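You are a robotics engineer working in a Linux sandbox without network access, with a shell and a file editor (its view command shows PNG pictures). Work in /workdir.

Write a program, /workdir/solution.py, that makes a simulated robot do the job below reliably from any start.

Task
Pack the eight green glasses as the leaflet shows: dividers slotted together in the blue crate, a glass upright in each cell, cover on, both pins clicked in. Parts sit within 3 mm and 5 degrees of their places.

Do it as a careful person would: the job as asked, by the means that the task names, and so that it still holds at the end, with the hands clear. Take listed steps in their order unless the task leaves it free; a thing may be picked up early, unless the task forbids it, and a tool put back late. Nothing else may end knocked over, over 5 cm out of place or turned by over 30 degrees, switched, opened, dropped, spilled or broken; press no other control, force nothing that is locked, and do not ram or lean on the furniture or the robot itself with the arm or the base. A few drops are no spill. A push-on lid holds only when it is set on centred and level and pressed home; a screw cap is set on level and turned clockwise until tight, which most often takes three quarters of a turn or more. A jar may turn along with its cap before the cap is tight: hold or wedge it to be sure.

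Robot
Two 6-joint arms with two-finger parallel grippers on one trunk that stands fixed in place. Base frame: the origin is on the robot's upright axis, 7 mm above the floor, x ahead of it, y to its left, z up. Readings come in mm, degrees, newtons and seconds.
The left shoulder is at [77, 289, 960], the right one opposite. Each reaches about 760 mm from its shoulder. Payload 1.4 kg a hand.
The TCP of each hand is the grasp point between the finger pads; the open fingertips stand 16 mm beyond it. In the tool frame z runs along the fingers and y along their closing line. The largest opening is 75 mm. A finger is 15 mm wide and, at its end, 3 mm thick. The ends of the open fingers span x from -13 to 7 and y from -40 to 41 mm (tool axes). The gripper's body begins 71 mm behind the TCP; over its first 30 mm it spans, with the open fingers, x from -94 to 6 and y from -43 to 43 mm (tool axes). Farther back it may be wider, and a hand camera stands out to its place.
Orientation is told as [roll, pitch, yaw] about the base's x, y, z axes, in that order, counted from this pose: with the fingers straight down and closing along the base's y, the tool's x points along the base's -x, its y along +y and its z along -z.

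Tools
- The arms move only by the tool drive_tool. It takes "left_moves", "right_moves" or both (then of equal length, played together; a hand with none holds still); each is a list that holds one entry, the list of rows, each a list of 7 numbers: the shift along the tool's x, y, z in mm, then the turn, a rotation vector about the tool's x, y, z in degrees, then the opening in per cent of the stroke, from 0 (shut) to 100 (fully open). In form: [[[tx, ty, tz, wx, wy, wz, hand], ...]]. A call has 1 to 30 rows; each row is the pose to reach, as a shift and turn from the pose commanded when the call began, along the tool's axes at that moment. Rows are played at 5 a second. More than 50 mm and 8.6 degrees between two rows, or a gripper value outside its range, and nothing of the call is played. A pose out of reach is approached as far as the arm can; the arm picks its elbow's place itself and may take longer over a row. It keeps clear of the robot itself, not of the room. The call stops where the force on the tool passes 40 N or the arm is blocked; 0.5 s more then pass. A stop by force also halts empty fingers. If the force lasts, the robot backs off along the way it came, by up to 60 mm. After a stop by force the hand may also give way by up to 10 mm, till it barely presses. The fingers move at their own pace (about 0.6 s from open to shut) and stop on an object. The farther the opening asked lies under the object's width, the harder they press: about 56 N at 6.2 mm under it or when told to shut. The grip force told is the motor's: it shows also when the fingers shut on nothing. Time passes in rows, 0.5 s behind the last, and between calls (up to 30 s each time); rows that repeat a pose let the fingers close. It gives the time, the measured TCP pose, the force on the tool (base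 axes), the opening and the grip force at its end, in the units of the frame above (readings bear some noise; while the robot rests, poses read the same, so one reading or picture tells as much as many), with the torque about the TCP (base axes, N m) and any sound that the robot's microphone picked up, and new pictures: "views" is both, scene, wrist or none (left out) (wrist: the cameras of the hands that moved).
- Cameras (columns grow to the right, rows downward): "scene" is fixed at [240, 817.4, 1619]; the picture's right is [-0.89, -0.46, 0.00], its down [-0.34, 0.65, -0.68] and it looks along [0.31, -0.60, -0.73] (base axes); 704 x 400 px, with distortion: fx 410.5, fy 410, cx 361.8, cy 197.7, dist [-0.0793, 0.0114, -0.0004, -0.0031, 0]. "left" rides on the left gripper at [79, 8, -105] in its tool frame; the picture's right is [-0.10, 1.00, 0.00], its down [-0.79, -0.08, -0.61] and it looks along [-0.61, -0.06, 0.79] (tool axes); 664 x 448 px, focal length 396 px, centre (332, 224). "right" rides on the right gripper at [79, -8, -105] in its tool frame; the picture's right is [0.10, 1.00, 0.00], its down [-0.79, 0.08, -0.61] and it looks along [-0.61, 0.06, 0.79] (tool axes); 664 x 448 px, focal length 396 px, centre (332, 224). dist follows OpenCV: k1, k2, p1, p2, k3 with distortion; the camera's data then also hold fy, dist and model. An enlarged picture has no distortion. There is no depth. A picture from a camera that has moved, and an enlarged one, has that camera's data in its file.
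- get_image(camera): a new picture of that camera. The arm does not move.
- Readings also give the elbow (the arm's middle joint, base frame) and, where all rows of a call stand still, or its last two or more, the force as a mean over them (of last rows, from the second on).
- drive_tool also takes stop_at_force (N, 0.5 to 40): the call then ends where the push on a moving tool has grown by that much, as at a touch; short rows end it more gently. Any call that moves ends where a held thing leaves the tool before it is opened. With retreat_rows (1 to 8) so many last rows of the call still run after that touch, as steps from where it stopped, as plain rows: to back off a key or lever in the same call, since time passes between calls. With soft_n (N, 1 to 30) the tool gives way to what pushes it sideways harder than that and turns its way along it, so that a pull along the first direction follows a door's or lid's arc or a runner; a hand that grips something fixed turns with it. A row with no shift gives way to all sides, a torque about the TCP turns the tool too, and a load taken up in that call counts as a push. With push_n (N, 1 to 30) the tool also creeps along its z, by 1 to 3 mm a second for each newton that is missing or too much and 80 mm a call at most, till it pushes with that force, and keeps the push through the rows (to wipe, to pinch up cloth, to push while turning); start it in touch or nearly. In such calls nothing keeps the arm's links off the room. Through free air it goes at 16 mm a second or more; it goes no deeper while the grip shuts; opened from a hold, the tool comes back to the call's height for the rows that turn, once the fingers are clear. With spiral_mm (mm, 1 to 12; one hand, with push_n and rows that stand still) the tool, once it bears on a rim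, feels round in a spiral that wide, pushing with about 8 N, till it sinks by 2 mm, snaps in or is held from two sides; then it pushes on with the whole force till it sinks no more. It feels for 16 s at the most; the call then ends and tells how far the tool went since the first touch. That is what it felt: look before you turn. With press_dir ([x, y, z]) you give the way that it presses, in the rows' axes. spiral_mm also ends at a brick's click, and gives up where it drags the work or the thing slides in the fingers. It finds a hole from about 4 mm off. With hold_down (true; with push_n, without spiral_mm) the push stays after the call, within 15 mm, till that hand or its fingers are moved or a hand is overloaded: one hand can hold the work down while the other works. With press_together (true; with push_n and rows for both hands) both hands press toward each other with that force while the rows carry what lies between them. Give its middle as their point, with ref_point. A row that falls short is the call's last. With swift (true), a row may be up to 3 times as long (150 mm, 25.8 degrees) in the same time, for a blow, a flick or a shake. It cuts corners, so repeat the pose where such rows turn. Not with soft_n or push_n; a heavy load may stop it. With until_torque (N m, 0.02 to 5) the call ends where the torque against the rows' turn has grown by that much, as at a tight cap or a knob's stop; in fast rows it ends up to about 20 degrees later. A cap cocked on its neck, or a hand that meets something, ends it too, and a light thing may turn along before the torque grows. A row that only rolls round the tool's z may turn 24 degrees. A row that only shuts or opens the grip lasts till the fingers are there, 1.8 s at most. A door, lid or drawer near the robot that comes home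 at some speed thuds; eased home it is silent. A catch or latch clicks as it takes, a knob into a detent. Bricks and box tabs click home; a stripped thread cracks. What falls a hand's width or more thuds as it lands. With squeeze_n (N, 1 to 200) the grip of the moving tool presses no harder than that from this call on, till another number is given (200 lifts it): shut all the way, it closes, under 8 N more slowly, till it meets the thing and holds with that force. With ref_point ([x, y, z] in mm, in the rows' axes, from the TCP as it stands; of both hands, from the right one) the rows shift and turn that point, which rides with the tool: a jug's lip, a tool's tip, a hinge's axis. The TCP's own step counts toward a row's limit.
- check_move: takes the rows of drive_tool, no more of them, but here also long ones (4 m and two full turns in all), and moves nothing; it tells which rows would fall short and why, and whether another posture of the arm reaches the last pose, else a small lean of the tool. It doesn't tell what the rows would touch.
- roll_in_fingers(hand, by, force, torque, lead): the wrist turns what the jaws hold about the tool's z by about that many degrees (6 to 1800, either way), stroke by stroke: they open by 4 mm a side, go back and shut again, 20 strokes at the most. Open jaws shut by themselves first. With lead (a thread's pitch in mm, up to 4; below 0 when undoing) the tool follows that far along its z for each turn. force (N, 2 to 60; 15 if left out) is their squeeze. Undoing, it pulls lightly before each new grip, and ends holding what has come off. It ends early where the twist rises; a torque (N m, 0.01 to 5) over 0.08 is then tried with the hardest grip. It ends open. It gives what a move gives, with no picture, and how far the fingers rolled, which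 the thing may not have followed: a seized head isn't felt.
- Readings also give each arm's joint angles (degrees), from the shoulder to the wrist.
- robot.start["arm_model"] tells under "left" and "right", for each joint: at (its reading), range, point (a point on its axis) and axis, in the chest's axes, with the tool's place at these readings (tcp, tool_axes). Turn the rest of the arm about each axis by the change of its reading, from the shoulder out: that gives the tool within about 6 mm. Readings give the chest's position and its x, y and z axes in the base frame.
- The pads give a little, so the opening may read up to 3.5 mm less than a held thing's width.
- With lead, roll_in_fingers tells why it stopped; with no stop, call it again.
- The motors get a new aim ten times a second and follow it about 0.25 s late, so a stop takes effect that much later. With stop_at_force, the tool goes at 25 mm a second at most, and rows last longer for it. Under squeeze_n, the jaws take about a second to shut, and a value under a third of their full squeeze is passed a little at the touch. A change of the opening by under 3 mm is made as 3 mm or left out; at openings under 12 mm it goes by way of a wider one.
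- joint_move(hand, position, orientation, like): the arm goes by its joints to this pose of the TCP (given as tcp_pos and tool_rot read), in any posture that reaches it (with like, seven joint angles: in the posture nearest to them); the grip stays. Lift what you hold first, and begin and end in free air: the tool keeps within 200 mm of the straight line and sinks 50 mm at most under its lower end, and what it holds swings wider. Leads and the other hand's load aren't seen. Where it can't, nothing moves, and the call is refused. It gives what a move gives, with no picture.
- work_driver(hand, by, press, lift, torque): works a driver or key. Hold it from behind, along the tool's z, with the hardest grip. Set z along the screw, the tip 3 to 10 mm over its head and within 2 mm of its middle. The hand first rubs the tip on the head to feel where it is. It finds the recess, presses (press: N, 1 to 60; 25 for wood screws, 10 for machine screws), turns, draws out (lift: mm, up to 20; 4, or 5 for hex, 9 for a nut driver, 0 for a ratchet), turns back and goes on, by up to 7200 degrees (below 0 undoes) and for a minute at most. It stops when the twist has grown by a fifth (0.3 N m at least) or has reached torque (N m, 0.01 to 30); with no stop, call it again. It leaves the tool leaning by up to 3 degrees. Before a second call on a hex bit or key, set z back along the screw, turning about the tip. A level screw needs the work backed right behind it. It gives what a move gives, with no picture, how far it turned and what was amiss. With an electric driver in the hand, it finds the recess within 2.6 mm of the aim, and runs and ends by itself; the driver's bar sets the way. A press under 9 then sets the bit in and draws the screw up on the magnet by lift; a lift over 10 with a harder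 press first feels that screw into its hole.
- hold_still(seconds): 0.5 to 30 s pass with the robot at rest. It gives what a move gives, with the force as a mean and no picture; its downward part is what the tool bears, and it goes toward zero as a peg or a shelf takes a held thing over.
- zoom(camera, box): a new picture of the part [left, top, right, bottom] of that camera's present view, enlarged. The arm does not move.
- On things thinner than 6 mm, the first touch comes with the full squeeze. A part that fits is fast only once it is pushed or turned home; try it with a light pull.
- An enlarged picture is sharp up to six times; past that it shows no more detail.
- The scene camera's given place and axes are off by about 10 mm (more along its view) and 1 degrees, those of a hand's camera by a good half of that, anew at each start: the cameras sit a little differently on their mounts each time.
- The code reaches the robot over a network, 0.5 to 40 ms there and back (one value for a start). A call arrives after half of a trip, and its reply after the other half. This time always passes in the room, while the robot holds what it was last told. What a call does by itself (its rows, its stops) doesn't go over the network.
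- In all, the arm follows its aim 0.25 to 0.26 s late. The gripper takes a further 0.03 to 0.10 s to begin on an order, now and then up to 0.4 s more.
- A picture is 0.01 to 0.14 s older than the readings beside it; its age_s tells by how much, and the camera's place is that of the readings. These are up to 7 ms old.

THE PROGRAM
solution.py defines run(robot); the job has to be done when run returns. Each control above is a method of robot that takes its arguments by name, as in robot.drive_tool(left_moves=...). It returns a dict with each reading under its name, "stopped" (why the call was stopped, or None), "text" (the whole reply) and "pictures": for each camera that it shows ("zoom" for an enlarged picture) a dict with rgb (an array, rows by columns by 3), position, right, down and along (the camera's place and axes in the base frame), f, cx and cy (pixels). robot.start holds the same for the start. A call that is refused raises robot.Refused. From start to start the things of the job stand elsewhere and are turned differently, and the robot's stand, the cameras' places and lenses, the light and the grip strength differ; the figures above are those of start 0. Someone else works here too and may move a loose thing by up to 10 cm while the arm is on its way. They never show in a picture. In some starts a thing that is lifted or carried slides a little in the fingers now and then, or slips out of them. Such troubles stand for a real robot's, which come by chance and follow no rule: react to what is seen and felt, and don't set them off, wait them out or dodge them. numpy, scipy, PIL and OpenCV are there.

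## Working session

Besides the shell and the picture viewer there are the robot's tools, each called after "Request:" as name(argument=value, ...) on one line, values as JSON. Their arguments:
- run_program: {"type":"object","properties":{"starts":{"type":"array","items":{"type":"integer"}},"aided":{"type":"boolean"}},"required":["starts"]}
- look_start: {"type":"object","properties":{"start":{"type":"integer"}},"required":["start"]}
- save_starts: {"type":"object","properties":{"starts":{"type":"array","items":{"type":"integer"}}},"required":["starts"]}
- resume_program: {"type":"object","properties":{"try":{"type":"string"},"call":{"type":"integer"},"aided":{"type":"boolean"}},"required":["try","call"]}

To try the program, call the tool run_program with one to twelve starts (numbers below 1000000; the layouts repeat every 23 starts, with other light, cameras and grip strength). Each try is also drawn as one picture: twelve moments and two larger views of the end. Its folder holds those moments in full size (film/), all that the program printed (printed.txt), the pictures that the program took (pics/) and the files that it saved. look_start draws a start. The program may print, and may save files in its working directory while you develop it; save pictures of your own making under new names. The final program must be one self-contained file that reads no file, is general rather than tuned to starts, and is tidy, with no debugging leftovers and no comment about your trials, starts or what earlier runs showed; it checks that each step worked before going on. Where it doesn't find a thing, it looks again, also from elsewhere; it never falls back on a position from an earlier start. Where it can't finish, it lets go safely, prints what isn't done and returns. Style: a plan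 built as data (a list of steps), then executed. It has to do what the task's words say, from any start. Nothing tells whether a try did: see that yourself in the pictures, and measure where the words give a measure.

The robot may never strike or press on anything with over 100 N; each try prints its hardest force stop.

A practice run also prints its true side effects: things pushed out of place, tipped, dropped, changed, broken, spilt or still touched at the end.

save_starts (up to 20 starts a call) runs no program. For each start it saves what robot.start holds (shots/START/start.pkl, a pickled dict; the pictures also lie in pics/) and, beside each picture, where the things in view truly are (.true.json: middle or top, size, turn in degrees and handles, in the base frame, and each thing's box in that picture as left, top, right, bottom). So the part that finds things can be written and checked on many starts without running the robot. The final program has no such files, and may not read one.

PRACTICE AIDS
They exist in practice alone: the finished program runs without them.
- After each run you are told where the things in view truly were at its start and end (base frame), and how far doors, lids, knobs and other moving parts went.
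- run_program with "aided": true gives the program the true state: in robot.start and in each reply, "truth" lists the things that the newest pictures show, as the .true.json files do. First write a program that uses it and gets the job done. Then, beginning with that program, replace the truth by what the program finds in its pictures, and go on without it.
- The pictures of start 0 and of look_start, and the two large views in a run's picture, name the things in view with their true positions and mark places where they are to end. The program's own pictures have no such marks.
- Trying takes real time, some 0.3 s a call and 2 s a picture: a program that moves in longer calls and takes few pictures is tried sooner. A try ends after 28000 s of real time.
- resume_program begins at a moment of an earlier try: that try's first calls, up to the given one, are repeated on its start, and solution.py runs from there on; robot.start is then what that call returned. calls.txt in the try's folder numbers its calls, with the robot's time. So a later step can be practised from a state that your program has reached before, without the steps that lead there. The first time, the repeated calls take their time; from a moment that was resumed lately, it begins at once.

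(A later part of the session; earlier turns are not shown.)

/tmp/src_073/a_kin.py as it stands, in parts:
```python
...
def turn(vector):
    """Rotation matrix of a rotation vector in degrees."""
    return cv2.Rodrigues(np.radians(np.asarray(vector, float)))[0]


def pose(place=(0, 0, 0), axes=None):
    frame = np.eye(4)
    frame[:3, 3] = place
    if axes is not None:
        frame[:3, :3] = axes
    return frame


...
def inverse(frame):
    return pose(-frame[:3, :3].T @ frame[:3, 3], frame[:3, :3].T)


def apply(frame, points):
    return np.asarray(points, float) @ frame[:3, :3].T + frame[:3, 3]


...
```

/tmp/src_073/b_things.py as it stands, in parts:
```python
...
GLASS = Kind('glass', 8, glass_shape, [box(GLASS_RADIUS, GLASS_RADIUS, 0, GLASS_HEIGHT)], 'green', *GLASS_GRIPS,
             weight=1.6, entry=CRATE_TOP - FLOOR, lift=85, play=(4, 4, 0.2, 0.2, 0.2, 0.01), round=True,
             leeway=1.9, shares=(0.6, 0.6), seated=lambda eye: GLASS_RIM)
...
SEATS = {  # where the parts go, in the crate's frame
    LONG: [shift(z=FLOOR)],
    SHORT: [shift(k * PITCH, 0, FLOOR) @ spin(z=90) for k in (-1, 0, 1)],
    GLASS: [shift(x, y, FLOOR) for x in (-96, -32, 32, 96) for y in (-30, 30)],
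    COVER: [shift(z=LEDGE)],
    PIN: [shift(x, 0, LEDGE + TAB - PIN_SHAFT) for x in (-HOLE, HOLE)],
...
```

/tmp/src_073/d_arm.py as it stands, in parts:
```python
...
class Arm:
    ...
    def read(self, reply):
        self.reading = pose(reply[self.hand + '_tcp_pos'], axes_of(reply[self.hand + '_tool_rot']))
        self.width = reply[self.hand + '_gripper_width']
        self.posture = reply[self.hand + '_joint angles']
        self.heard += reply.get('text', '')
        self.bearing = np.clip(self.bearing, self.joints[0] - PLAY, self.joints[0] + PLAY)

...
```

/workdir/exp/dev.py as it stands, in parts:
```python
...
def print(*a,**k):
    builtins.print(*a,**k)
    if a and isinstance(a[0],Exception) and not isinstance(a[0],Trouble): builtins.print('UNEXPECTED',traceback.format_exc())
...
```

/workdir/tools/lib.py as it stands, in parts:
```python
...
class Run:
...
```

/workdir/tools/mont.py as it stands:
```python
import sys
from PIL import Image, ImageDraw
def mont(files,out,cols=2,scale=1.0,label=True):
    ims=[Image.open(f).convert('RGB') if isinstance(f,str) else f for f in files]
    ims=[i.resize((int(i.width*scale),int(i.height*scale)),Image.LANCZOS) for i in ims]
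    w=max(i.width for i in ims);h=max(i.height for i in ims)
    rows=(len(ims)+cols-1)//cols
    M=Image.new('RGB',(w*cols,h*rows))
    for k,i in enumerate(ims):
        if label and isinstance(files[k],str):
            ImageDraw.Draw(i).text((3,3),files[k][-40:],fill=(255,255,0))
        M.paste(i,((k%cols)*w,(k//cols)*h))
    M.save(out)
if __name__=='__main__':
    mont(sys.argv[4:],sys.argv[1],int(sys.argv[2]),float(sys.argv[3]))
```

```bash
cd /workdir; python3 tools/fin.py 073; python3 tools/s.py 073 | cut -c1-260; grep -v "  fit\|see_held ->" runs/073_start153/out.txt | cut -c1-200
```

```text
073_start143 lo 0.0/0/0 | sh 1.3/0/0 | gl 1.2/0/0 | co 1.0/0/0 | pi 0.5/1/0 1.9/0/2
073_start147 lo 0.0/0/0 | sh 0.5/0/0 | gl 1.4/0/0 | co 1.0/0/0 | pi 1.9/0/1 0.7/0/1
073_start148 lo 0.0/0/0 | sh 1.0/0/1 | gl 2.9/0/0 | co 1.0/0/0 | pi 1.6/1/1 1.7/0/1
073_start149 lo 0.0/0/0 | sh 0.7/0/0 | gl 1.8/0/0 | co 0.0/0/0 | pi 0.4/0/0 0.6/0/2
073_start150 lo 1.0/0/0 | sh 1.0/0/0 | gl 1.9/0/0 | co 1.0/0/0 | pi 1.0/1/0 2.0/1/3
073_start151 lo 0.0/0/0 | sh 0.9/0/0 | gl 1.7/0/0 | co 0.0/0/0 | pi 0.3/0/0 1.3/0/0
073_start152 lo 0.0/0/0 | sh 1.4/0/0 | gl 4.4/0/0 | co 1.0/0/0 | pi 0.3/0/0 0.3/0/0
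073_start153 lo 0.0/0/0 | sh(2!) 1.0/0/0 | gl(0!)  | co(0!)  | pi(0!) 
073_start154 lo 0.0/0/0 | sh 1.1/0/0 | gl 1.3/0/0 | co 0.0/0/0 | pi 1.1/1/0 0.4/0/2
073_start155 lo 0.0/0/0 | sh 1.0/0/0 | gl 1.4/0/0 | co 1.0/0/0 | pi 1.2/0/1 0.4/0/2
073_start156 lo 1.0/0/0 | sh 1.4/0/0 | gl(7!) 2.4/0/0 | co(0!)  | pi(0!) 
073_start157 lo 0.0/0/0 | sh 1.0/0/0 | gl 2.0/0/0 | co 1.0/0/0 | pi 1.1/1/0 2.0/0/2
143: @ Lcr0>@ Llo5.@ Lsh5. Lsh5. Lsh5.@ Rgl10. Rgl10. Rgl10. Rgl10. Rgl15. Rgl15. Rgl20. Rgl12.@ Lco5.@ Rpi15!!. push!!!!!*! Rpi15!!.!!.!!.!!.!!. push!!!!*!@ [962s p211 cpu 46] 
147:  131811@ Rcr0>@ 131811 Llo5.@ 131811 Lsh5. 131811 Lsh10. 131811 Lsh20.@ 131811 Rgl0. Rgl0. Rgl5. Rgl5. Rgl10. Rgl0. Rgl10. Rgl5.@ Lco15.@ Rpi17> Lpi39!!. push!!!*! Rpi20> Rpi32!!. push!!*!@ [983s p213 cpu 37] 
148:  Llo5.@ Lsh5. Lsh5. Lsh10.@ Rgl10 <c222p74 stopped in row 6 (right hand): the held thing left the tool; the commanded pose > <c222p74 the right arm was stopped: stopped in row 6 (right hand): the held thing left th> Rgl15. Rgl15. Rgl1. Rgl20. Rgl20. Rgl9.
149: @ Lcr0>@ Llo5.@ Lsh5. Lsh5. Lsh5.@ Rgl15. Rgl19. Rgl15. Rgl25. Rgl25. Rgl35. Rgl40. Rgl60> Lgl25.@ Lco5.@ Rpi32!!. push!!*! Rpi2> Lpi32!!. push!!!*!@ [1003s p216 cpu 47] 
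150:  Llo5.@ Lsh5. Lsh5. Lsh15~T.@ Rgl10. Rgl15. Rgl20. Lgl20. Rgl25. Rgl25. Rgl35. Rgl35.@ Lco10.@ Rpi0!!. push!!*! Rpi2> Lpi32!!. push!!!!!*!@ [999s p204 cpu 33] 
151: @ Lcr0>@ Llo5.@ Lsh5. Lsh5. Lsh15.@ Lgl10. Rgl20. Lgl25. Rgl25. Lgl25. Rgl30. Rgl35. Rgl40.@ Lco5.@ Lpi41!!.!!. push!!*! Rpi13> Rpi32!!. push!!!*!@ [1016s p218 cpu 46] 
152:  Llo5.@ Lsh5. Lsh5. Lsh5.@ Lgl10. Lgl25. Rgl25. Rgl25. Lgl35. Rgl35. Rgl35. Rgl40 <c503p150 stopped in row 8 (right hand): the held thing left the tool; the commanded pose > <c503p150 the right arm was stopped: stopped in row 8 (right hand): the held thin
153: @ Rcr10>@ Llo40.@@ Rcr0>@ Lsh35. Lsh40. <c230p76 no hand can take the short divider to its place> <c234p77 no hand can take the short divider to its place> <c247p81 Not done: slot the short dividers onto it; stand a glass in each cell; put the c> [406s p8
154: @ Lcr0>@ Llo5.@ Lsh5. Lsh5. Lsh10.@ Rgl15. Lgl15. Rgl20. Lgl21. Rgl20. Rgl30. Rgl35. Rgl35.@ Lgl5.@ Lco5.@ Lpi46!!.!!.!!. push!*! Rpi32!!. push!!!*!@ [1044s p235 cpu 47] 
155: @ Rcr0>@ Llo5.@ Lsh5. Lsh5. Lsh20.@ Rgl5. Rgl5. Rgl15. Rgl15. Rgl20. Rgl25. Rgl30. Rgl35.@ Lco15.@ Rpi2> Rpi32!!. push!!!!*! Rpi2> Lpi31!!. push!!!*!@ [978s p212 cpu 41] 
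156: @ Lcr0>@ Llo5.@ Lsh1. Lsh5. Lsh5.@ Lgl10. Rgl20. Rgl25. Lgl30. Rgl30. Rgl35. Lgl43. Lgl0. Rgl49 <c556p171 stopped in row 3 (right hand): the held thing left the tool; the commanded pose > <c556p171 the right arm was stopped: stopped in row 3 (right hand):
157:  < the crate is not to be seen> < the crate is not to be seen>@ Lcr0>@ Llo5.@ Lsh5. Lsh5. Lsh10.@ Rgl5. Rgl10. Rgl15 <c345p115 stopped in row 5 (right hand): the held thing left the tool; the commanded pose > <c345p115 the right arm was stopped: stopped i
[29 47s p12] cal left [ 531.7 -241.   736.9] 144.1 [2.  1.8 2.4 2.4 0.8 1.1 2.8 1.9 2.  1.5] [-0.   0.  -0.   0.3 -0.8  0.   0.2 -0.1  2.2 -0.  -0.2  0.   0.1  0.1 -1.1  0.5  0.1  0.   0.2 -0.1 -0. ]
[52 90s p23] cal right [ 536.7 -242.7  736.1] 143.4 [2.4 3.3 2.8 1.8 3.  2.7 3.4 2.2 3.  1.9] [-0.  -0.  -0.  -0.1 -0.1  0.  -0.4  0.1  0.3  0.8  2.7  0.  -0.   0.3 -0.8  0.6  0.1 -0.7 -0.1 -0.   0. ]
[82 134s p36] CRATE_MOVE call 82 cpu 10 [('long ', 1), ('short', 3), ('cover', 1), ('glass', 8), ('pin', 2), ('pin h', 1)]
[82 134s p36] crate_move -> (1, array([ 83.2, -55.4,   0. ,   0. ,   0. ,  36.3]))
[82 134s p36] LOCATE_CRATE right
[84 146s p37] locate_crate -> [ 534.5 -241.5  736.6] 143.65053737831715
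[84 146s p37] TAKE right crate [ 534.5 -241.5  759.6] tilt 0 lean 10 cost 111.2 grip 3
[91 156s p39] take -> width 8.8 lag [-0.   0.3  0.6 -0.5 -0.3 -0.1]
[93 157s p40] SET_DOWN [ 500.  -148.   736.5]
[103 170s p41] LOCATE_CRATE right
[105 174s p42] locate_crate -> [ 502.  -147.9  736.5] -0.22152139424648337
[105 174s p42] CRATE_MOVE call 105 cpu 14 [('long ', 1), ('short', 3), ('cover', 1), ('glass', 8), ('pin', 2), ('pin h', 1)]
[105 174s p42] crate_move -> None
[105 174s p42] CARRY long divider 1 call 105 cpu 16
[108 187s p43] ROUTE call 108 cpu 17
[108 187s p43] TAKE left long divider [612.2 148.2 764.7] tilt 1 lean 40 cost 5.4 grip 74
[115 197s p45] take -> width 2.0 lag [-0.1  0.4  0.1 -0.3 -0.  -0.2]
[132 216s p50] offer -> True (0, 0, 0) -1.9
[137 224s p51] insert -> TRUE [array([0., 0., 0., 0.]), array([ 45., 354.,   4.,   0.])]
[137 224s p51] LOCATE_CRATE left
[139 226s p52] locate_crate -> [ 502.1 -148.8  736.8] -0.1386268369034091
[139 226s p52] CRATE_MOVE call 139 cpu 18 [('long ', 1), ('short', 3), ('cover', 1), ('glass', 8), ('pin', 2), ('pin h', 1)]
[139 226s p52] crate_move -> (1, array([ -2. , -31.2,  -0.4,   0.1,  -0. ,  30.1]))
[140 235s p52] LOCATE_CRATE right
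[142 239s p53] locate_crate -> [ 501.6 -147.2  736.5] -0.09691122347936827
[142 239s p53] TAKE right crate [ 501.6 -147.2  759.5] tilt 0 lean 0 cost 56.6 grip 2
[149 249s p55] take -> width 8.5 lag [ 0.   0.3  0.2 -0.4 -0.  -0.1]
[151 250s p56] SET_DOWN [ 500.  -180.   736.5]
[160 262s p57] LOCATE_CRATE right
[162 266s p58] locate_crate -> [ 502.3 -179.1  736.6] 30.69749002930071
[162 266s p58] CRATE_MOVE call 162 cpu 21 [('long ', 1), ('short', 3), ('cover', 1), ('glass', 8), ('pin', 2), ('pin h', 1)]
[162 266s p58] crate_move -> None
[162 266s p58] CARRY short divider 3 call 162 cpu 24
[165 279s p59] ROUTE call 165 cpu 24
[165 279s p59] TAKE left short divider [547.9 206.8 764.8] tilt 0 lean 35 cost 2.3 grip 28
[172 289s p61] take -> width 2.0 lag [-0.1  0.6 -0.2 -0.1  0.1  0.2]
[194 311s p66] offer -> True (0, 0, 0) -1.6
[199 321s p67] insert -> TRUE [array([-0.1,  0. ,  0. ,  0. ])]
[199 321s p67] CRATE_MOVE call 199 cpu 25 [('long ', 1), ('short', 3), ('cover', 1), ('glass', 8), ('pin', 2), ('pin h', 1)]
[199 321s p67] crate_move -> None
[199 321s p67] CARRY short divider 2 call 199 cpu 27
[201 326s p68] ROUTE call 201 cpu 27
[201 326s p68] TAKE left short divider [629.4 229.4 765.2] tilt 0 lean 40 cost 2.7 grip 29
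[209 338s p70] take -> width 2.0 lag [ 0.1  0.4 -0.3  0.   0.1 -0. ]
[223 357s p74] offer -> True (0, 0, 0) -0.4
[228 366s p75] insert -> TRUE [array([0., 0., 0., 0.]), array([0., 0., 0., 0.])]
[228 366s p75] CRATE_MOVE call 228 cpu 28 [('long ', 1), ('short', 3), ('cover', 1), ('glass', 8), ('pin', 2), ('pin h', 1)]
[228 366s p75] crate_move -> None
[228 366s p75] CARRY short divider 1 call 228 cpu 31
[230 371s p76] ROUTE call 230 cpu 31
no hand can take the short divider to its place
[232 374s p76] CRATE_MOVE call 232 cpu 31 [('long ', 1), ('short', 3), ('cover', 1), ('glass', 8), ('pin', 2), ('pin h', 1)]
[232 374s p76] crate_move -> None
[232 374s p76] CARRY short divider 1 call 232 cpu 33
[234 378s p77] ROUTE call 234 cpu 33
no hand can take the short divider to its place
[235 379s p77] CRATE_MOVE call 235 cpu 33 [('long ', 1), ('short', 3), ('cover', 1), ('glass', 8), ('pin', 2), ('pin h', 1)]
[235 379s p77] crate_move -> None
[235 379s p77] CARRY short divider 1 call 235 cpu 36
[237 383s p78] ROUTE call 237 cpu 36
no hand can take the short divider to its place
[238 384s p78] CRATE_MOVE call 238 cpu 36 [('long ', 1), ('short', 3), ('cover', 1), ('glass', 8), ('pin', 2), ('pin h', 1)]
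[238 384s p78] crate_move -> None
[238 384s p78] CARRY short divider 1 call 238 cpu 38
[240 388s p79] ROUTE call 240 cpu 38
no hand can take the short divider to its place
[241 389s p79] CRATE_MOVE call 241 cpu 38 [('long ', 1), ('short', 3), ('cover', 1), ('glass', 8), ('pin', 2), ('pin h', 1)]
[241 389s p79] crate_move -> None
[241 389s p79] CARRY short divider 1 call 241 cpu 41
[243 393s p80] ROUTE call 243 cpu 41
no hand can take the short divider to its place
[245 396s p80] CRATE_MOVE call 245 cpu 41 [('long ', 1), ('short', 3), ('cover', 1), ('glass', 8), ('pin', 2), ('pin h', 1)]
[245 396s p80] crate_move -> None
[245 396s p80] CARRY short divider 1 call 245 cpu 43
[247 400s p81] ROUTE call 247 cpu 43
no hand can take the short divider to its place
Not done: slot the short dividers onto it; stand a glass in each cell; put the cover on; click both pins in
[249 406s p81] cpu 43
```

```bash
cd /workdir && grep -v "  fit\|see_held ->" runs/073_start156/out.txt | cut -c1-220 | sed -n '/CARRY glass 8/,$p' | grep -v "ROUTE\|offer -> True\|insert ->"
```

```text
[240 356s p81] CARRY glass 8 call 240 cpu 31
[242 359s p82] TAKE left glass [381.2 -59.6 777. ] tilt 15 lean 10 cost 1.1 grip 10
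[250 373s p84] take -> width 45.6 lag [-0.1  0.5 -0.3  0.1  0.1  0. ]
[273 398s p91] CARRY glass 7 call 273 cpu 33
[276 405s p92] TAKE right glass [ 464.5 -180.   779.7] tilt 0 lean 20 cost 1.4 grip 15
[284 418s p94] take -> width 47.5 lag [-0.   0.2 -0.2  0.1  0.2  0. ]
[305 442s p101] CARRY glass 6 call 305 cpu 35
[307 444s p102] TAKE right glass [ 551.3 -148.5  779.9] tilt 0 lean 25 cost 1.6 grip 16
[315 457s p104] take -> width 45.6 lag [ 0.   0.2 -0.3  0.2 -0.1  0.1]
[339 484s p111] CARRY glass 5 call 339 cpu 36
[344 500s p112] TAKE left glass [515.5 -69.4 780.8] tilt 0 lean 30 cost 1.9 grip 17
[354 514s p115] take -> width 45.6 lag [-0.1  0.3 -0.2 -0.1  0.   0.2]
[384 546s p123] CARRY glass 4 call 384 cpu 38
[387 558s p124] TAKE right glass [ 583.4 -253.4  780.4] tilt 0 lean 30 cost 2.1 grip 17
[399 574s p127] take -> width 47.0 lag [-0.1  0.3 -0.1 -0.1 -0.1 -0.1]
[422 602s p134] CARRY glass 3 call 422 cpu 40
[424 605s p135] TAKE right glass [ 622.6 -148.7  780.4] tilt 0 lean 35 cost 2.6 grip 18
[436 621s p138] take -> width 47.5 lag [-0.1  0.2 -0.4  0.3 -0.1 -0.1]
[462 650s p145] CARRY glass 2 call 462 cpu 42
[466 662s p146] TAKE left glass [623.7  -5.8 775.7] tilt 15 lean 43 cost 3.2 grip 17
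[477 678s p149] take -> width 47.0 lag [ 0.1  0.7 -0.8  0.3  0.1 -0. ]
[504 708s p157] CARRY glass 2 call 504 cpu 44
[504 708s p157] TAKE left glass [451.3 186.4 775.2] tilt 0 lean 0 cost 1.2 grip 11
[513 720s p159] take -> width 45.6 lag [-0.   0.6 -0.6  0.1  0.1 -0. ]
[538 746s p166] CARRY glass 1 call 538 cpu 45
[541 757s p167] TAKE right glass [ 696.  -226.9  776.4] tilt 16 lean 49 cost 7.5 grip 24
[553 777s p170] take -> width 45.9 lag [-0.   0.2 -0.1  0.3 -0.1 -0.1]
[556 781s p171] TEXT drive_tool stopped in row 3 (right hand): the held thing left the tool; the commanded pose is now the measured one stopped in row 3 (right hand): the held thing left the tool; the commanded pose is n
the right arm was stopped: stopped in row 3 (right hand): the held thing left the tool; the commanded pose is now the measured one
[561 792s p172] CARRY glass 1 call 561 cpu 50
the right hand finds no place to look from
[562 794s p172] CARRY glass 1 call 562 cpu 50
the right hand finds no place to look from
[563 795s p172] CARRY glass 1 call 563 cpu 50
the right hand finds no place to look from
[564 796s p172] CARRY glass 1 call 564 cpu 50
the right hand finds no place to look from
[565 796s p172] CARRY glass 1 call 565 cpu 50
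the right hand finds no place to look from
Not done: stand a glass in each cell; put the cover on; click both pins in
[567 804s p172] cpu 50
```

```bash
cd /workdir && cat tools/t_jolt.py; cat > tools/t_shift.py <<'E'
exec(open('/workdir/tools/lib.py').read())
S=np.array([s[:2,3] for s in SEATS[GLASS]])
for r in sys.argv[1:]:
    R=Run(r); print(R.run); last=np.full((8,2),np.nan); lastn=0; lc=None
    for k,d in enumerate(R.P):
        T=d['truth'] or []; c=[t for t in T if 'blue glass' in t['name']]
        if not c: continue
        c=c[0]; C=pose((*c['centre'][:2],0),turn((0,0,c['yaw']))); now=last.copy()
        for t in T:
            if 'dessert' in t['name'] and abs(t['centre'][2]-c['centre'][2]-14.5)<1.1:
                p=apply(inverse(C),t['centre'])[:2]-S; i=np.linalg.norm(p,axis=1).argmin()
                if np.linalg.norm(p[i])<12: now[i]=p[i]
        if (np.linalg.norm(now-last,axis=1)>1.3).any():
            print(' p%d c%d-%d'%(k,lastn,d['n']),d['held'],c['centre'],c['yaw'],'was',lc,'moved',[(i,*(now-last)[i].round(1).tolist()) for i in range(8) if np.linalg.norm((now-last)[i])>0.5],'now',np.linalg.norm(now,axis=1).round(1))
        last=now; lastn=d['n']; lc=(c['centre'],c['yaw'])
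E
python3 tools/t_shift.py 152 148
```

```text
"""glasses that move in the crate while other things are handled"""
from lib import *
for d in sorted(sum((glob.glob(f'runs/{a}*') for a in sys.argv[1:]),[])):
    try: D=pickle.load(open(d+'/dev.pkl','rb'))
    except Exception: continue
    P=D['pics']; k0=next((k for k,p in enumerate(P) if p['held']=='cover'),None)
    if k0 is None or not P[k0]['truth']: continue
    known=[]; out=[]
    for k in range(k0-6,len(P)):
        mv=[]
        for t in P[k]['truth'] or []:
            if 'dessert' not in t['name']: continue
            c=np.array(t['centre'][:2]); j=[i for i,g in enumerate(known) if np.linalg.norm(g-c)<25]
            if not j: known.append(c); continue
            if np.linalg.norm(known[j[0]]-c)>1.5: mv.append(tuple(int(x) for x in c-known[j[0]]))
            known[j[0]]=c
        if mv: out.append((k,P[k]['n'],P[k-1]['held'],mv))
    print(d[5:],out) if out else print('.',end='')
runs/073_start152
 p79 c229-237 glass [425.0, 174.0, 754.0] 117.0 was ([425.0, 174.0, 754.0], 117.0) moved [(7, 0.4, -1.3)] now [nan nan nan nan nan nan nan 1.1]
 p101 c309-314 glass [425.0, 174.0, 754.0] 117.0 was ([425.0, 174.0, 754.0], 117.0) moved [(1, 0.4, -1.3)] now [nan 1.2 nan nan nan nan 2.2 1.1]
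 p123 c397-402 None [425.0, 174.0, 754.0] 117.0 was ([425.0, 174.0, 754.0], 117.0) moved [(4, 1.3, 0.4)] now [nan 1.2 nan 1.4 1.5 nan 2.2 1.1]
 p134 c438-445 glass [425.0, 174.0, 754.0] 117.0 was ([425.0, 174.0, 754.0], 117.0) moved [(0, -1.3, -0.4)] now [1.1 1.2 nan 1.4 1.5 nan 2.2 1.1]
 p147 c487-492 None [425.0, 174.0, 754.0] 117.0 was ([425.0, 174.0, 754.0], 117.0) moved [(5, -0.4, 1.3)] now [2.  1.2 nan 1.4 1.5 1.7 2.2 1.1]
 p170 c572-575 glass [425.0, 174.0, 754.0] 117.0 was ([425.0, 174.0, 754.0], 117.0) moved [(2, 0.0, 2.2)] now [2.  1.2 0.9 1.4 1.5 1.7 2.2 1.1]
 p171 c575-583 glass [425.0, 174.0, 754.0] 117.0 was ([425.0, 174.0, 754.0], 117.0) moved [(2, -1.8, 0.9)] now [2.  1.2 1.1 1.4 1.5 1.7 2.2 1.1]
 p172 c583-585 glass [425.0, 174.0, 754.0] 117.0 was ([425.0, 174.0, 754.0], 117.0) moved [(2, 1.8, -0.9)] now [2.  1.2 0.9 1.4 1.5 1.7 2.2 1.1]
 p173 c585-590 None [425.0, 174.0, 754.0] 117.0 was ([425.0, 174.0, 754.0], 117.0) moved [(2, 0.9, 1.8)] now [2.  1.2 2.4 1.4 1.5 1.7 2.2 1.1]
 p198 c677-686 None [425.0, 174.0, 754.0] 117.0 was ([424.0, 174.0, 754.0], 117.0) moved [(0, 0.9, 1.8), (1, 1.3, 0.4), (2, 1.3, 0.4), (3, -0.4, 1.3), (4, 1.3, 0.4), (5, -3.6, 1.8), (6, -4.0, -1.3), (7, -4.5, 0.0)] now [1.9 2.2 2.9 0.8 2.2 4.  3.7 4.4]
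runs/073_start148
 p86 c263-268 None [426.0, 1.0, 760.0] 93.0 was ([426.0, 1.0, 760.0], 93.0) moved [(0, -0.9, 1.1)] now [1.2 nan nan nan nan nan nan nan]
 p161 c553-556 glass [416.0, -6.0, 760.0] 97.0 was ([416.0, -6.0, 760.0], 97.0) moved [(7, -1.9, 1.2)] now [1.5 2.7 1.3 1.2 1.1 2.  2.9 0.8]
 p176 c594-596 glass [416.0, -6.0, 760.0] 97.0 was ([416.0, -6.0, 760.0], 97.0) moved [(1, -1.2, -1.9)] now [1.5 0.9 1.3 1.2 1.1 2.  2.9 0.6]
```

```bash
cd /workdir && awk -F'[][ ]' '$2>=640 && $2<=710' runs/073_start152/out.txt | cut -c1-170; cat > /tmp/t7.py <<'E'
exec(open('/workdir/tools/lib.py').read())
R=Run('runs/073_start152')
for n in list(range(668,690)):
    name,kw,r=R.D['calls'][n-1]
    if name=='get_image': print(n,name); continue
    h='left' if 'left_moves' in kw else 'right'
    print(n,h,{k:(len(v[0]),np.round(v[0][-1],1).tolist()) if 'moves' in k else v for k,v in kw.items()},r['time_s'],r.get(h+'_tcp_pos'),r.get(h+'_tool_rot'),r.get(h+'_ft_force'),r[h+'_gripper_width'],[l[:80] for l in r.get('text','').split('\n') if not l.startswith(('left','right','chest','time','stops'))])
for k in range(195,202):
    print(k,R.P[k]['n'],[(t['name'][:5],t['centre'],t['yaw'],t['tilt']) for t in R.P[k]['truth'] if 'divider' not in t['name'] and 'board' not in t['name']])
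E
python3 /tmp/t7.py
```

```text
[640 846s p187]   fit see_thing 0.88 100 [ 0.3 -1.6 -0.5  0.8 -1.1  0. ]
[644 850s p188]   fit see_thing 0.73 86 [ 1.4 -0.7 -0.6 -0.2  0.9  0. ]
[646 854s p188] take -> width 40.8 lag [ 0.1  0.3  0.3 -0.   0.3 -0. ]
[648 856s p189]   fit see_held 0.88 75 [ 3.   0.4 -0.3  1.   0.9 -0.7]
[648 856s p189] see_held -> width 40.8 true-est [ 4.  -2.   2.8] yaw 12.0 tilt 89/88.0
[648 856s p189] SET_DOWN [ 521.  -348.   740.3]
[650 858s p190]   fit see_held 0.87 75 [ 0.6  0.  -0.7 -0.2  0.2 -0.2]
[650 858s p190] see_held -> width 40.8 true-est [ 3.9 -2.1  1.6] yaw 25.8 tilt 87/86.6
[658 868s p191] ROUTE call 658 cpu 34
[658 868s p191] TAKE right pin [ 498.1 -346.4  740.5] tilt 88 lean 32 cost 4.0 grip 15
[660 873s p192]   fit see_thing 0.93 85 [ 0.8 -1.3 -4.6 -0.5  0.3  0. ]
[664 877s p193]   fit see_thing 0.98 64 [ 0.5  0.6 -0.1  0.1 -0.2 -0. ]
[666 880s p193] take -> width 19.2 lag [ 0.1  0.3  0.1  0.  -0.2  0.1]
[668 882s p194]   fit see_held 0.87 20 [-1.4  0.1 -0.6  0.2  0.2  0.5]
[668 882s p194] see_held -> width 19.2 true-est [ 4.1 -0.2  0.2] yaw 15.6 tilt 87/87.5
[670 886s p195]   fit see_held 1.00 24 [-0.   0.   0.  -0.   0.2  0. ]
[670 886s p195] see_held -> width 19.2 true-est [ 0.9 -0.9  2. ] yaw -8.5 tilt 1/0.3
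[670 886s p195]   fit see_crate 0.98 190 [-0.1  0.6  0.2  0.2 -0.1  0.2]
[674 891s p196]   fit see_held 0.78 18 [-0.1  0.   0.1  0.2  0.4  0.4]
[674 891s p196] see_held -> width 19.2 true-est [ 0.6 -0.6  2.5] yaw -9.0 tilt 1/0.9
[674 891s p196]   fit see_crate 0.73 77 [-0.8 -0.5  0.1  0.   0.  -0.1]
[677 892s p197]   fit see_held 1.00 24 [ 0.   0.   0.1  0.2 -0.   0.3]
[677 892s p197] see_held -> width 19.2 true-est [ 0.9 -0.6  2.1] yaw -9.2 tilt 1/0.5
[677 892s p197]   fit see_crate 0.73 78 [-0.2 -0.2  0.1  0.   0.1  0. ]
[680 898s p197] press -> 8 [499.8  35.1 802.9] [-2.1, -0.1, 7.2]
[681 900s p197] TEXT drive_tool None heard: snap
[681 900s p197] press -> 12 [499.5  34.6 797. ] [-0.8, -0.1, 11.3]
[681 900s p197] offer -> True (0, 0, 0) -6.0
[686 908s p198]   fit see_crate 0.81 101 [-1.4  0.1 -0.4  0.1 -0.3 -0.3]
[686 908s p198]   fit seat_seen 1.00 53 [-0.1  0.   0.8 -0.  -1.   0. ]
[686 908s p198] insert -> TRUE [array([-0.1,  0.3,  0. ,  1. ])]
[686 908s p198] CARRY pin 1 call 686 cpu 35
[688 910s p199] ROUTE call 688 cpu 35
[688 910s p199] TAKE right pin [ 485.8 -137.8  745.7] tilt 88 lean 2 cost 0.5 grip 10
[690 916s p200]   fit see_thing 0.99 115 [ 1.1  0.6  1.5  0.1 -1.3 -0. ]
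[694 920s p201]   fit see_thing 0.96 109 [ 0.9 -0.6 -0.2  0.  -0.4 -0. ]
[696 923s p201] take -> width 19.2 lag [ 0.1  0.4 -0.   0.1  0.  -0. ]
[698 925s p202]   fit see_held 1.00 56 [-0.3 -0.  -1.1  0.1 -0.5 -0.4]
[698 925s p202] see_held -> width 19.2 true-est [-0.6  0.3  0.2] yaw 24.4 tilt 87/89.2
[698 925s p202] SET_DOWN [374.5 -21.1 740.3]
[700 927s p203]   fit see_held 1.00 57 [ 0.1  0.  -0.2 -0.   0.1 -0. ]
[700 927s p203] see_held -> width 19.2 true-est [-1.8  0.1  1.4] yaw 7.0 tilt 86/87.4
[709 947s p204] ROUTE call 709 cpu 36
[709 947s p204] TAKE left pin [364.5  -3.8 740.2] tilt 87 lean 31 cost 3.7 grip 15
668 get_image
669 right {'right_moves': (19, [-39.9, 416.3, -93.8, -18.1, 73.3, 76.2, 0.0])} 886.1 [466.0, 68.1, 899.0] [-0.2, 54.4, -72.6] [-2.4, -1.2, 0.5] 19.2 []
670 get_image
671 right {'right_moves': (5, [-55.4, 20.5, -9.6, 0.5, -0.0, 0.0, 0.0])} 887.7 [497.8, 39.4, 859.8] [-0.9, 54.2, -72.4] [-3.7, -1.3, 0.4] 19.2 []
672 right {'right_moves': (3, [-12.0, -0.3, 6.1, 0.0, 0.2, 0.3, 0.0])} 888.8 [497.9, 37.3, 848.8] [-0.9, 54.4, -72.4] [-0.3, 0.0, 1.5] 19.2 []
673 right {'right_moves': (7, [-23.6, 0.1, 18.1, 0.1, -0.0, 0.3, 0.0])} 890.8 [495.7, 37.1, 817.0] [-1.8, 54.6, -73.3] [-10.3, -2.4, 2.3] 19.2 []
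674 get_image
675 right {'right_moves': (1, [1.9, 1.9, -2.9, -0.7, -0.8, -1.2, 0.0])} 891.6 [496.4, 38.1, 818.1] [-0.5, 54.4, -72.0] [2.8, 0.0, -2.5] 19.2 []
676 right {'right_moves': (1, [-4.6, -0.1, 2.0, 0.2, -0.0, 0.4, 0.0])} 892.3 [497.7, 36.1, 816.7] [-0.5, 54.3, -72.1] [-5.5, -0.4, 0.9] 19.2 []
677 get_image
678 right {'right_moves': (5, [-14.3, -1.5, 13.8, 0.4, 0.7, 0.4, 0.0])} 894.0 [496.7, 38.2, 805.4] [-0.9, 55.5, -72.3] [2.5, -1.0, 0.6] 19.2 []
679 right {'right_moves': (7, [-18.6, -8.1, 6.8, 1.4, -4.3, 2.1, 0.0])} 895.9 [496.7, 36.9, 802.5] [-1.0, 55.0, -72.6] [4.0, 1.1, 2.1] 19.2 []
680 right {'right_moves': (7, [-26.1, -7.2, 14.3, 1.3, -4.0, 1.8, 0.0])} 897.8 [496.3, 36.3, 796.5] [-0.9, 53.8, -72.4] [-2.1, -0.1, 7.2] 19.2 []
681 right {'right_moves': (7, [-27.5, -7.6, 17.4, 1.4, -4.0, 1.7, 0.0])} 899.8 [495.5, 36.3, 790.6] [-1.5, 53.5, -72.8] [-0.8, -0.1, 11.3] 19.2 ['heard: snap']
682 right {'right_moves': (12, [64.8, 16.4, -46.2, -4.0, 11.0, -5.7, 0.0])} 902.7 [496.6, 37.6, 794.3] [-0.5, 54.6, -71.9] [3.8, 1.1, -0.6] 19.2 []
683 right {'right_moves': (2, [0.0, 0.0, 0.0, 0.0, 0.0, 0.0, 41.2])} 903.8 [494.6, 36.4, 791.9] [-1.7, 54.1, -72.9] [-2.9, -1.2, 0.7] 31.2 []
684 right {'right_moves': (6, [41.9, -1.8, -32.9, 0.0, 0.6, 0.0, 41.2])} 905.5 [493.7, 34.1, 838.4] [-3.0, 54.1, -73.9] [-0.3, 0.6, -2.1] 31.2 []
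685 right {'right_moves': (7, [31.8, -9.6, -55.1, -2.5, -31.5, 7.8, 100.0])} 907.5 [493.7, 5.8, 897.9] [-4.6, 22.4, -80.7] [-7.9, -2.9, -2.9] 75.2 []
686 get_image
687 right {'right_moves': (8, [-173.6, -49.4, -33.4, 0.9, 0.6, 0.0, 100.0])} 909.8 [475.5, -172.1, 869.0] [-5.3, 22.9, -81.1] [4.2, 0.9, -0.2] 75.2 []
688 get_image
689 right {'right_moves': (21, [10.0, 21.0, 67.2, 26.2, -15.4, -139.3, 100.0])} 915.5 [486.0, -136.0, 813.0] [0.4, -0.4, 61.7] [-2.0, -1.8, 0.4] 75.2 []
195 670 [('blue ', [424.0, 174.0, 754.0], 117.0, 0), ('green', [464.0, 160.0, 768.0], -43.0, 0), ('green', [382.0, 189.0, 768.0], -22.0, 0), ('green', [496.0, 104.0, 768.0], -30.0, 0), ('green', [436.0, 217.0, 768.0], -53.0, 0), ('green', [412.0, 133.0, 768.0], -30.0, 0), ('green', [442.0, 76.0, 768.0], -18.0, 0), ('green', [406.0, 273.0, 768.0], -50.0, 0), ('green', [355.0, 247.0, 768.0], -131.0, 0), ('clear', [424.0, 175.0, 799.0], -63.0, 0), ('red l', [464.0, 69.0, 881.0], -82.0, 1), ('red l', [481.0, -140.0, 748.0], 156.0, 87)]
196 674 [('blue ', [424.0, 174.0, 754.0], 117.0, 0), ('green', [464.0, 160.0, 768.0], -43.0, 0), ('green', [382.0, 189.0, 768.0], -22.0, 0), ('green', [496.0, 104.0, 768.0], -30.0, 0), ('green', [436.0, 217.0, 768.0], -53.0, 0), ('green', [412.0, 133.0, 768.0], -30.0, 0), ('green', [442.0, 76.0, 768.0], -18.0, 0), ('green', [406.0, 273.0, 768.0], -50.0, 0), ('green', [355.0, 247.0, 768.0], -131.0, 0), ('clear', [424.0, 175.0, 799.0], -63.0, 0), ('red l', [492.0, 39.0, 799.0], -82.0, 1), ('red l', [481.0, -140.0, 748.0], 156.0, 87)]
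197 677 [('blue ', [424.0, 174.0, 754.0], 117.0, 0), ('green', [464.0, 160.0, 768.0], -43.0, 0), ('green', [382.0, 189.0, 768.0], -22.0, 0), ('green', [496.0, 104.0, 768.0], -30.0, 0), ('green', [436.0, 217.0, 768.0], -53.0, 0), ('green', [412.0, 133.0, 768.0], -30.0, 0), ('green', [442.0, 76.0, 768.0], -18.0, 0), ('green', [406.0, 273.0, 768.0], -50.0, 0), ('green', [355.0, 247.0, 768.0], -131.0, 0), ('clear', [424.0, 175.0, 799.0], -63.0, 0), ('red l', [494.0, 39.0, 798.0], -82.0, 1), ('red l', [481.0, -140.0, 748.0], 156.0, 87)]
198 686 [('blue ', [425.0, 174.0, 754.0], 117.0, 0), ('green', [464.0, 161.0, 768.0], -44.0, 0), ('green', [383.0, 185.0, 768.0], -26.0, 0), ('green', [495.0, 104.0, 768.0], -30.0, 0), ('green', [436.0, 218.0, 768.0], -53.0, 0), ('green', [412.0, 132.0, 768.0], -32.0, 0), ('green', [442.0, 77.0, 768.0], -18.0, 0), ('green', [410.0, 270.0, 768.0], -48.0, 0), ('green', [358.0, 243.0, 768.0], -133.0, 0), ('clear', [426.0, 173.0, 799.0], -63.0, 0), ('red l', [494.0, 38.0, 776.0], -82.0, 1), ('red l', [481.0, -140.0, 748.0], 156.0, 87)]
199 688 [('blue ', [425.0, 174.0, 754.0], 117.0, 0), ('green', [464.0, 161.0, 768.0], -44.0, 0), ('green', [383.0, 185.0, 768.0], -26.0, 0), ('green', [495.0, 104.0, 768.0], -30.0, 0), ('green', [436.0, 218.0, 768.0], -53.0, 0), ('green', [412.0, 132.0, 768.0], -32.0, 0), ('green', [442.0, 77.0, 768.0], -18.0, 0), ('green', [410.0, 270.0, 768.0], -48.0, 0), ('green', [358.0, 243.0, 768.0], -133.0, 0), ('clear', [426.0, 173.0, 799.0], -63.0, 0), ('red l', [494.0, 38.0, 776.0], -82.0, 1), ('red l', [481.0, -140.0, 748.0], 156.0, 87)]
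200 690 [('blue ', [425.0, 174.0, 754.0], 117.0, 0), ('green', [464.0, 161.0, 768.0], -44.0, 0), ('green', [383.0, 185.0, 768.0], -26.0, 0), ('green', [495.0, 104.0, 768.0], -30.0, 0), ('green', [436.0, 218.0, 768.0], -53.0, 0), ('green', [412.0, 132.0, 768.0], -32.0, 0), ('green', [442.0, 77.0, 768.0], -18.0, 0), ('green', [410.0, 270.0, 768.0], -48.0, 0), ('green', [358.0, 243.0, 768.0], -133.0, 0), ('clear', [426.0, 173.0, 799.0], -63.0, 0), ('red l', [494.0, 38.0, 776.0], -82.0, 1), ('red l', [481.0, -140.0, 748.0], 156.0, 87)]
201 694 [('blue ', [425.0, 174.0, 754.0], 117.0, 0), ('green', [464.0, 161.0, 768.0], -44.0, 0), ('green', [383.0, 185.0, 768.0], -26.0, 0), ('green', [495.0, 104.0, 768.0], -30.0, 0), ('green', [436.0, 218.0, 768.0], -53.0, 0), ('green', [412.0, 132.0, 768.0], -32.0, 0), ('green', [442.0, 77.0, 768.0], -18.0, 0), ('green', [410.0, 270.0, 768.0], -48.0, 0), ('green', [358.0, 243.0, 768.0], -133.0, 0), ('clear', [426.0, 173.0, 799.0], -63.0, 0), ('red l', [494.0, 38.0, 776.0], -82.0, 1), ('red l', [481.0, -140.0, 748.0], 156.0, 87)]
```

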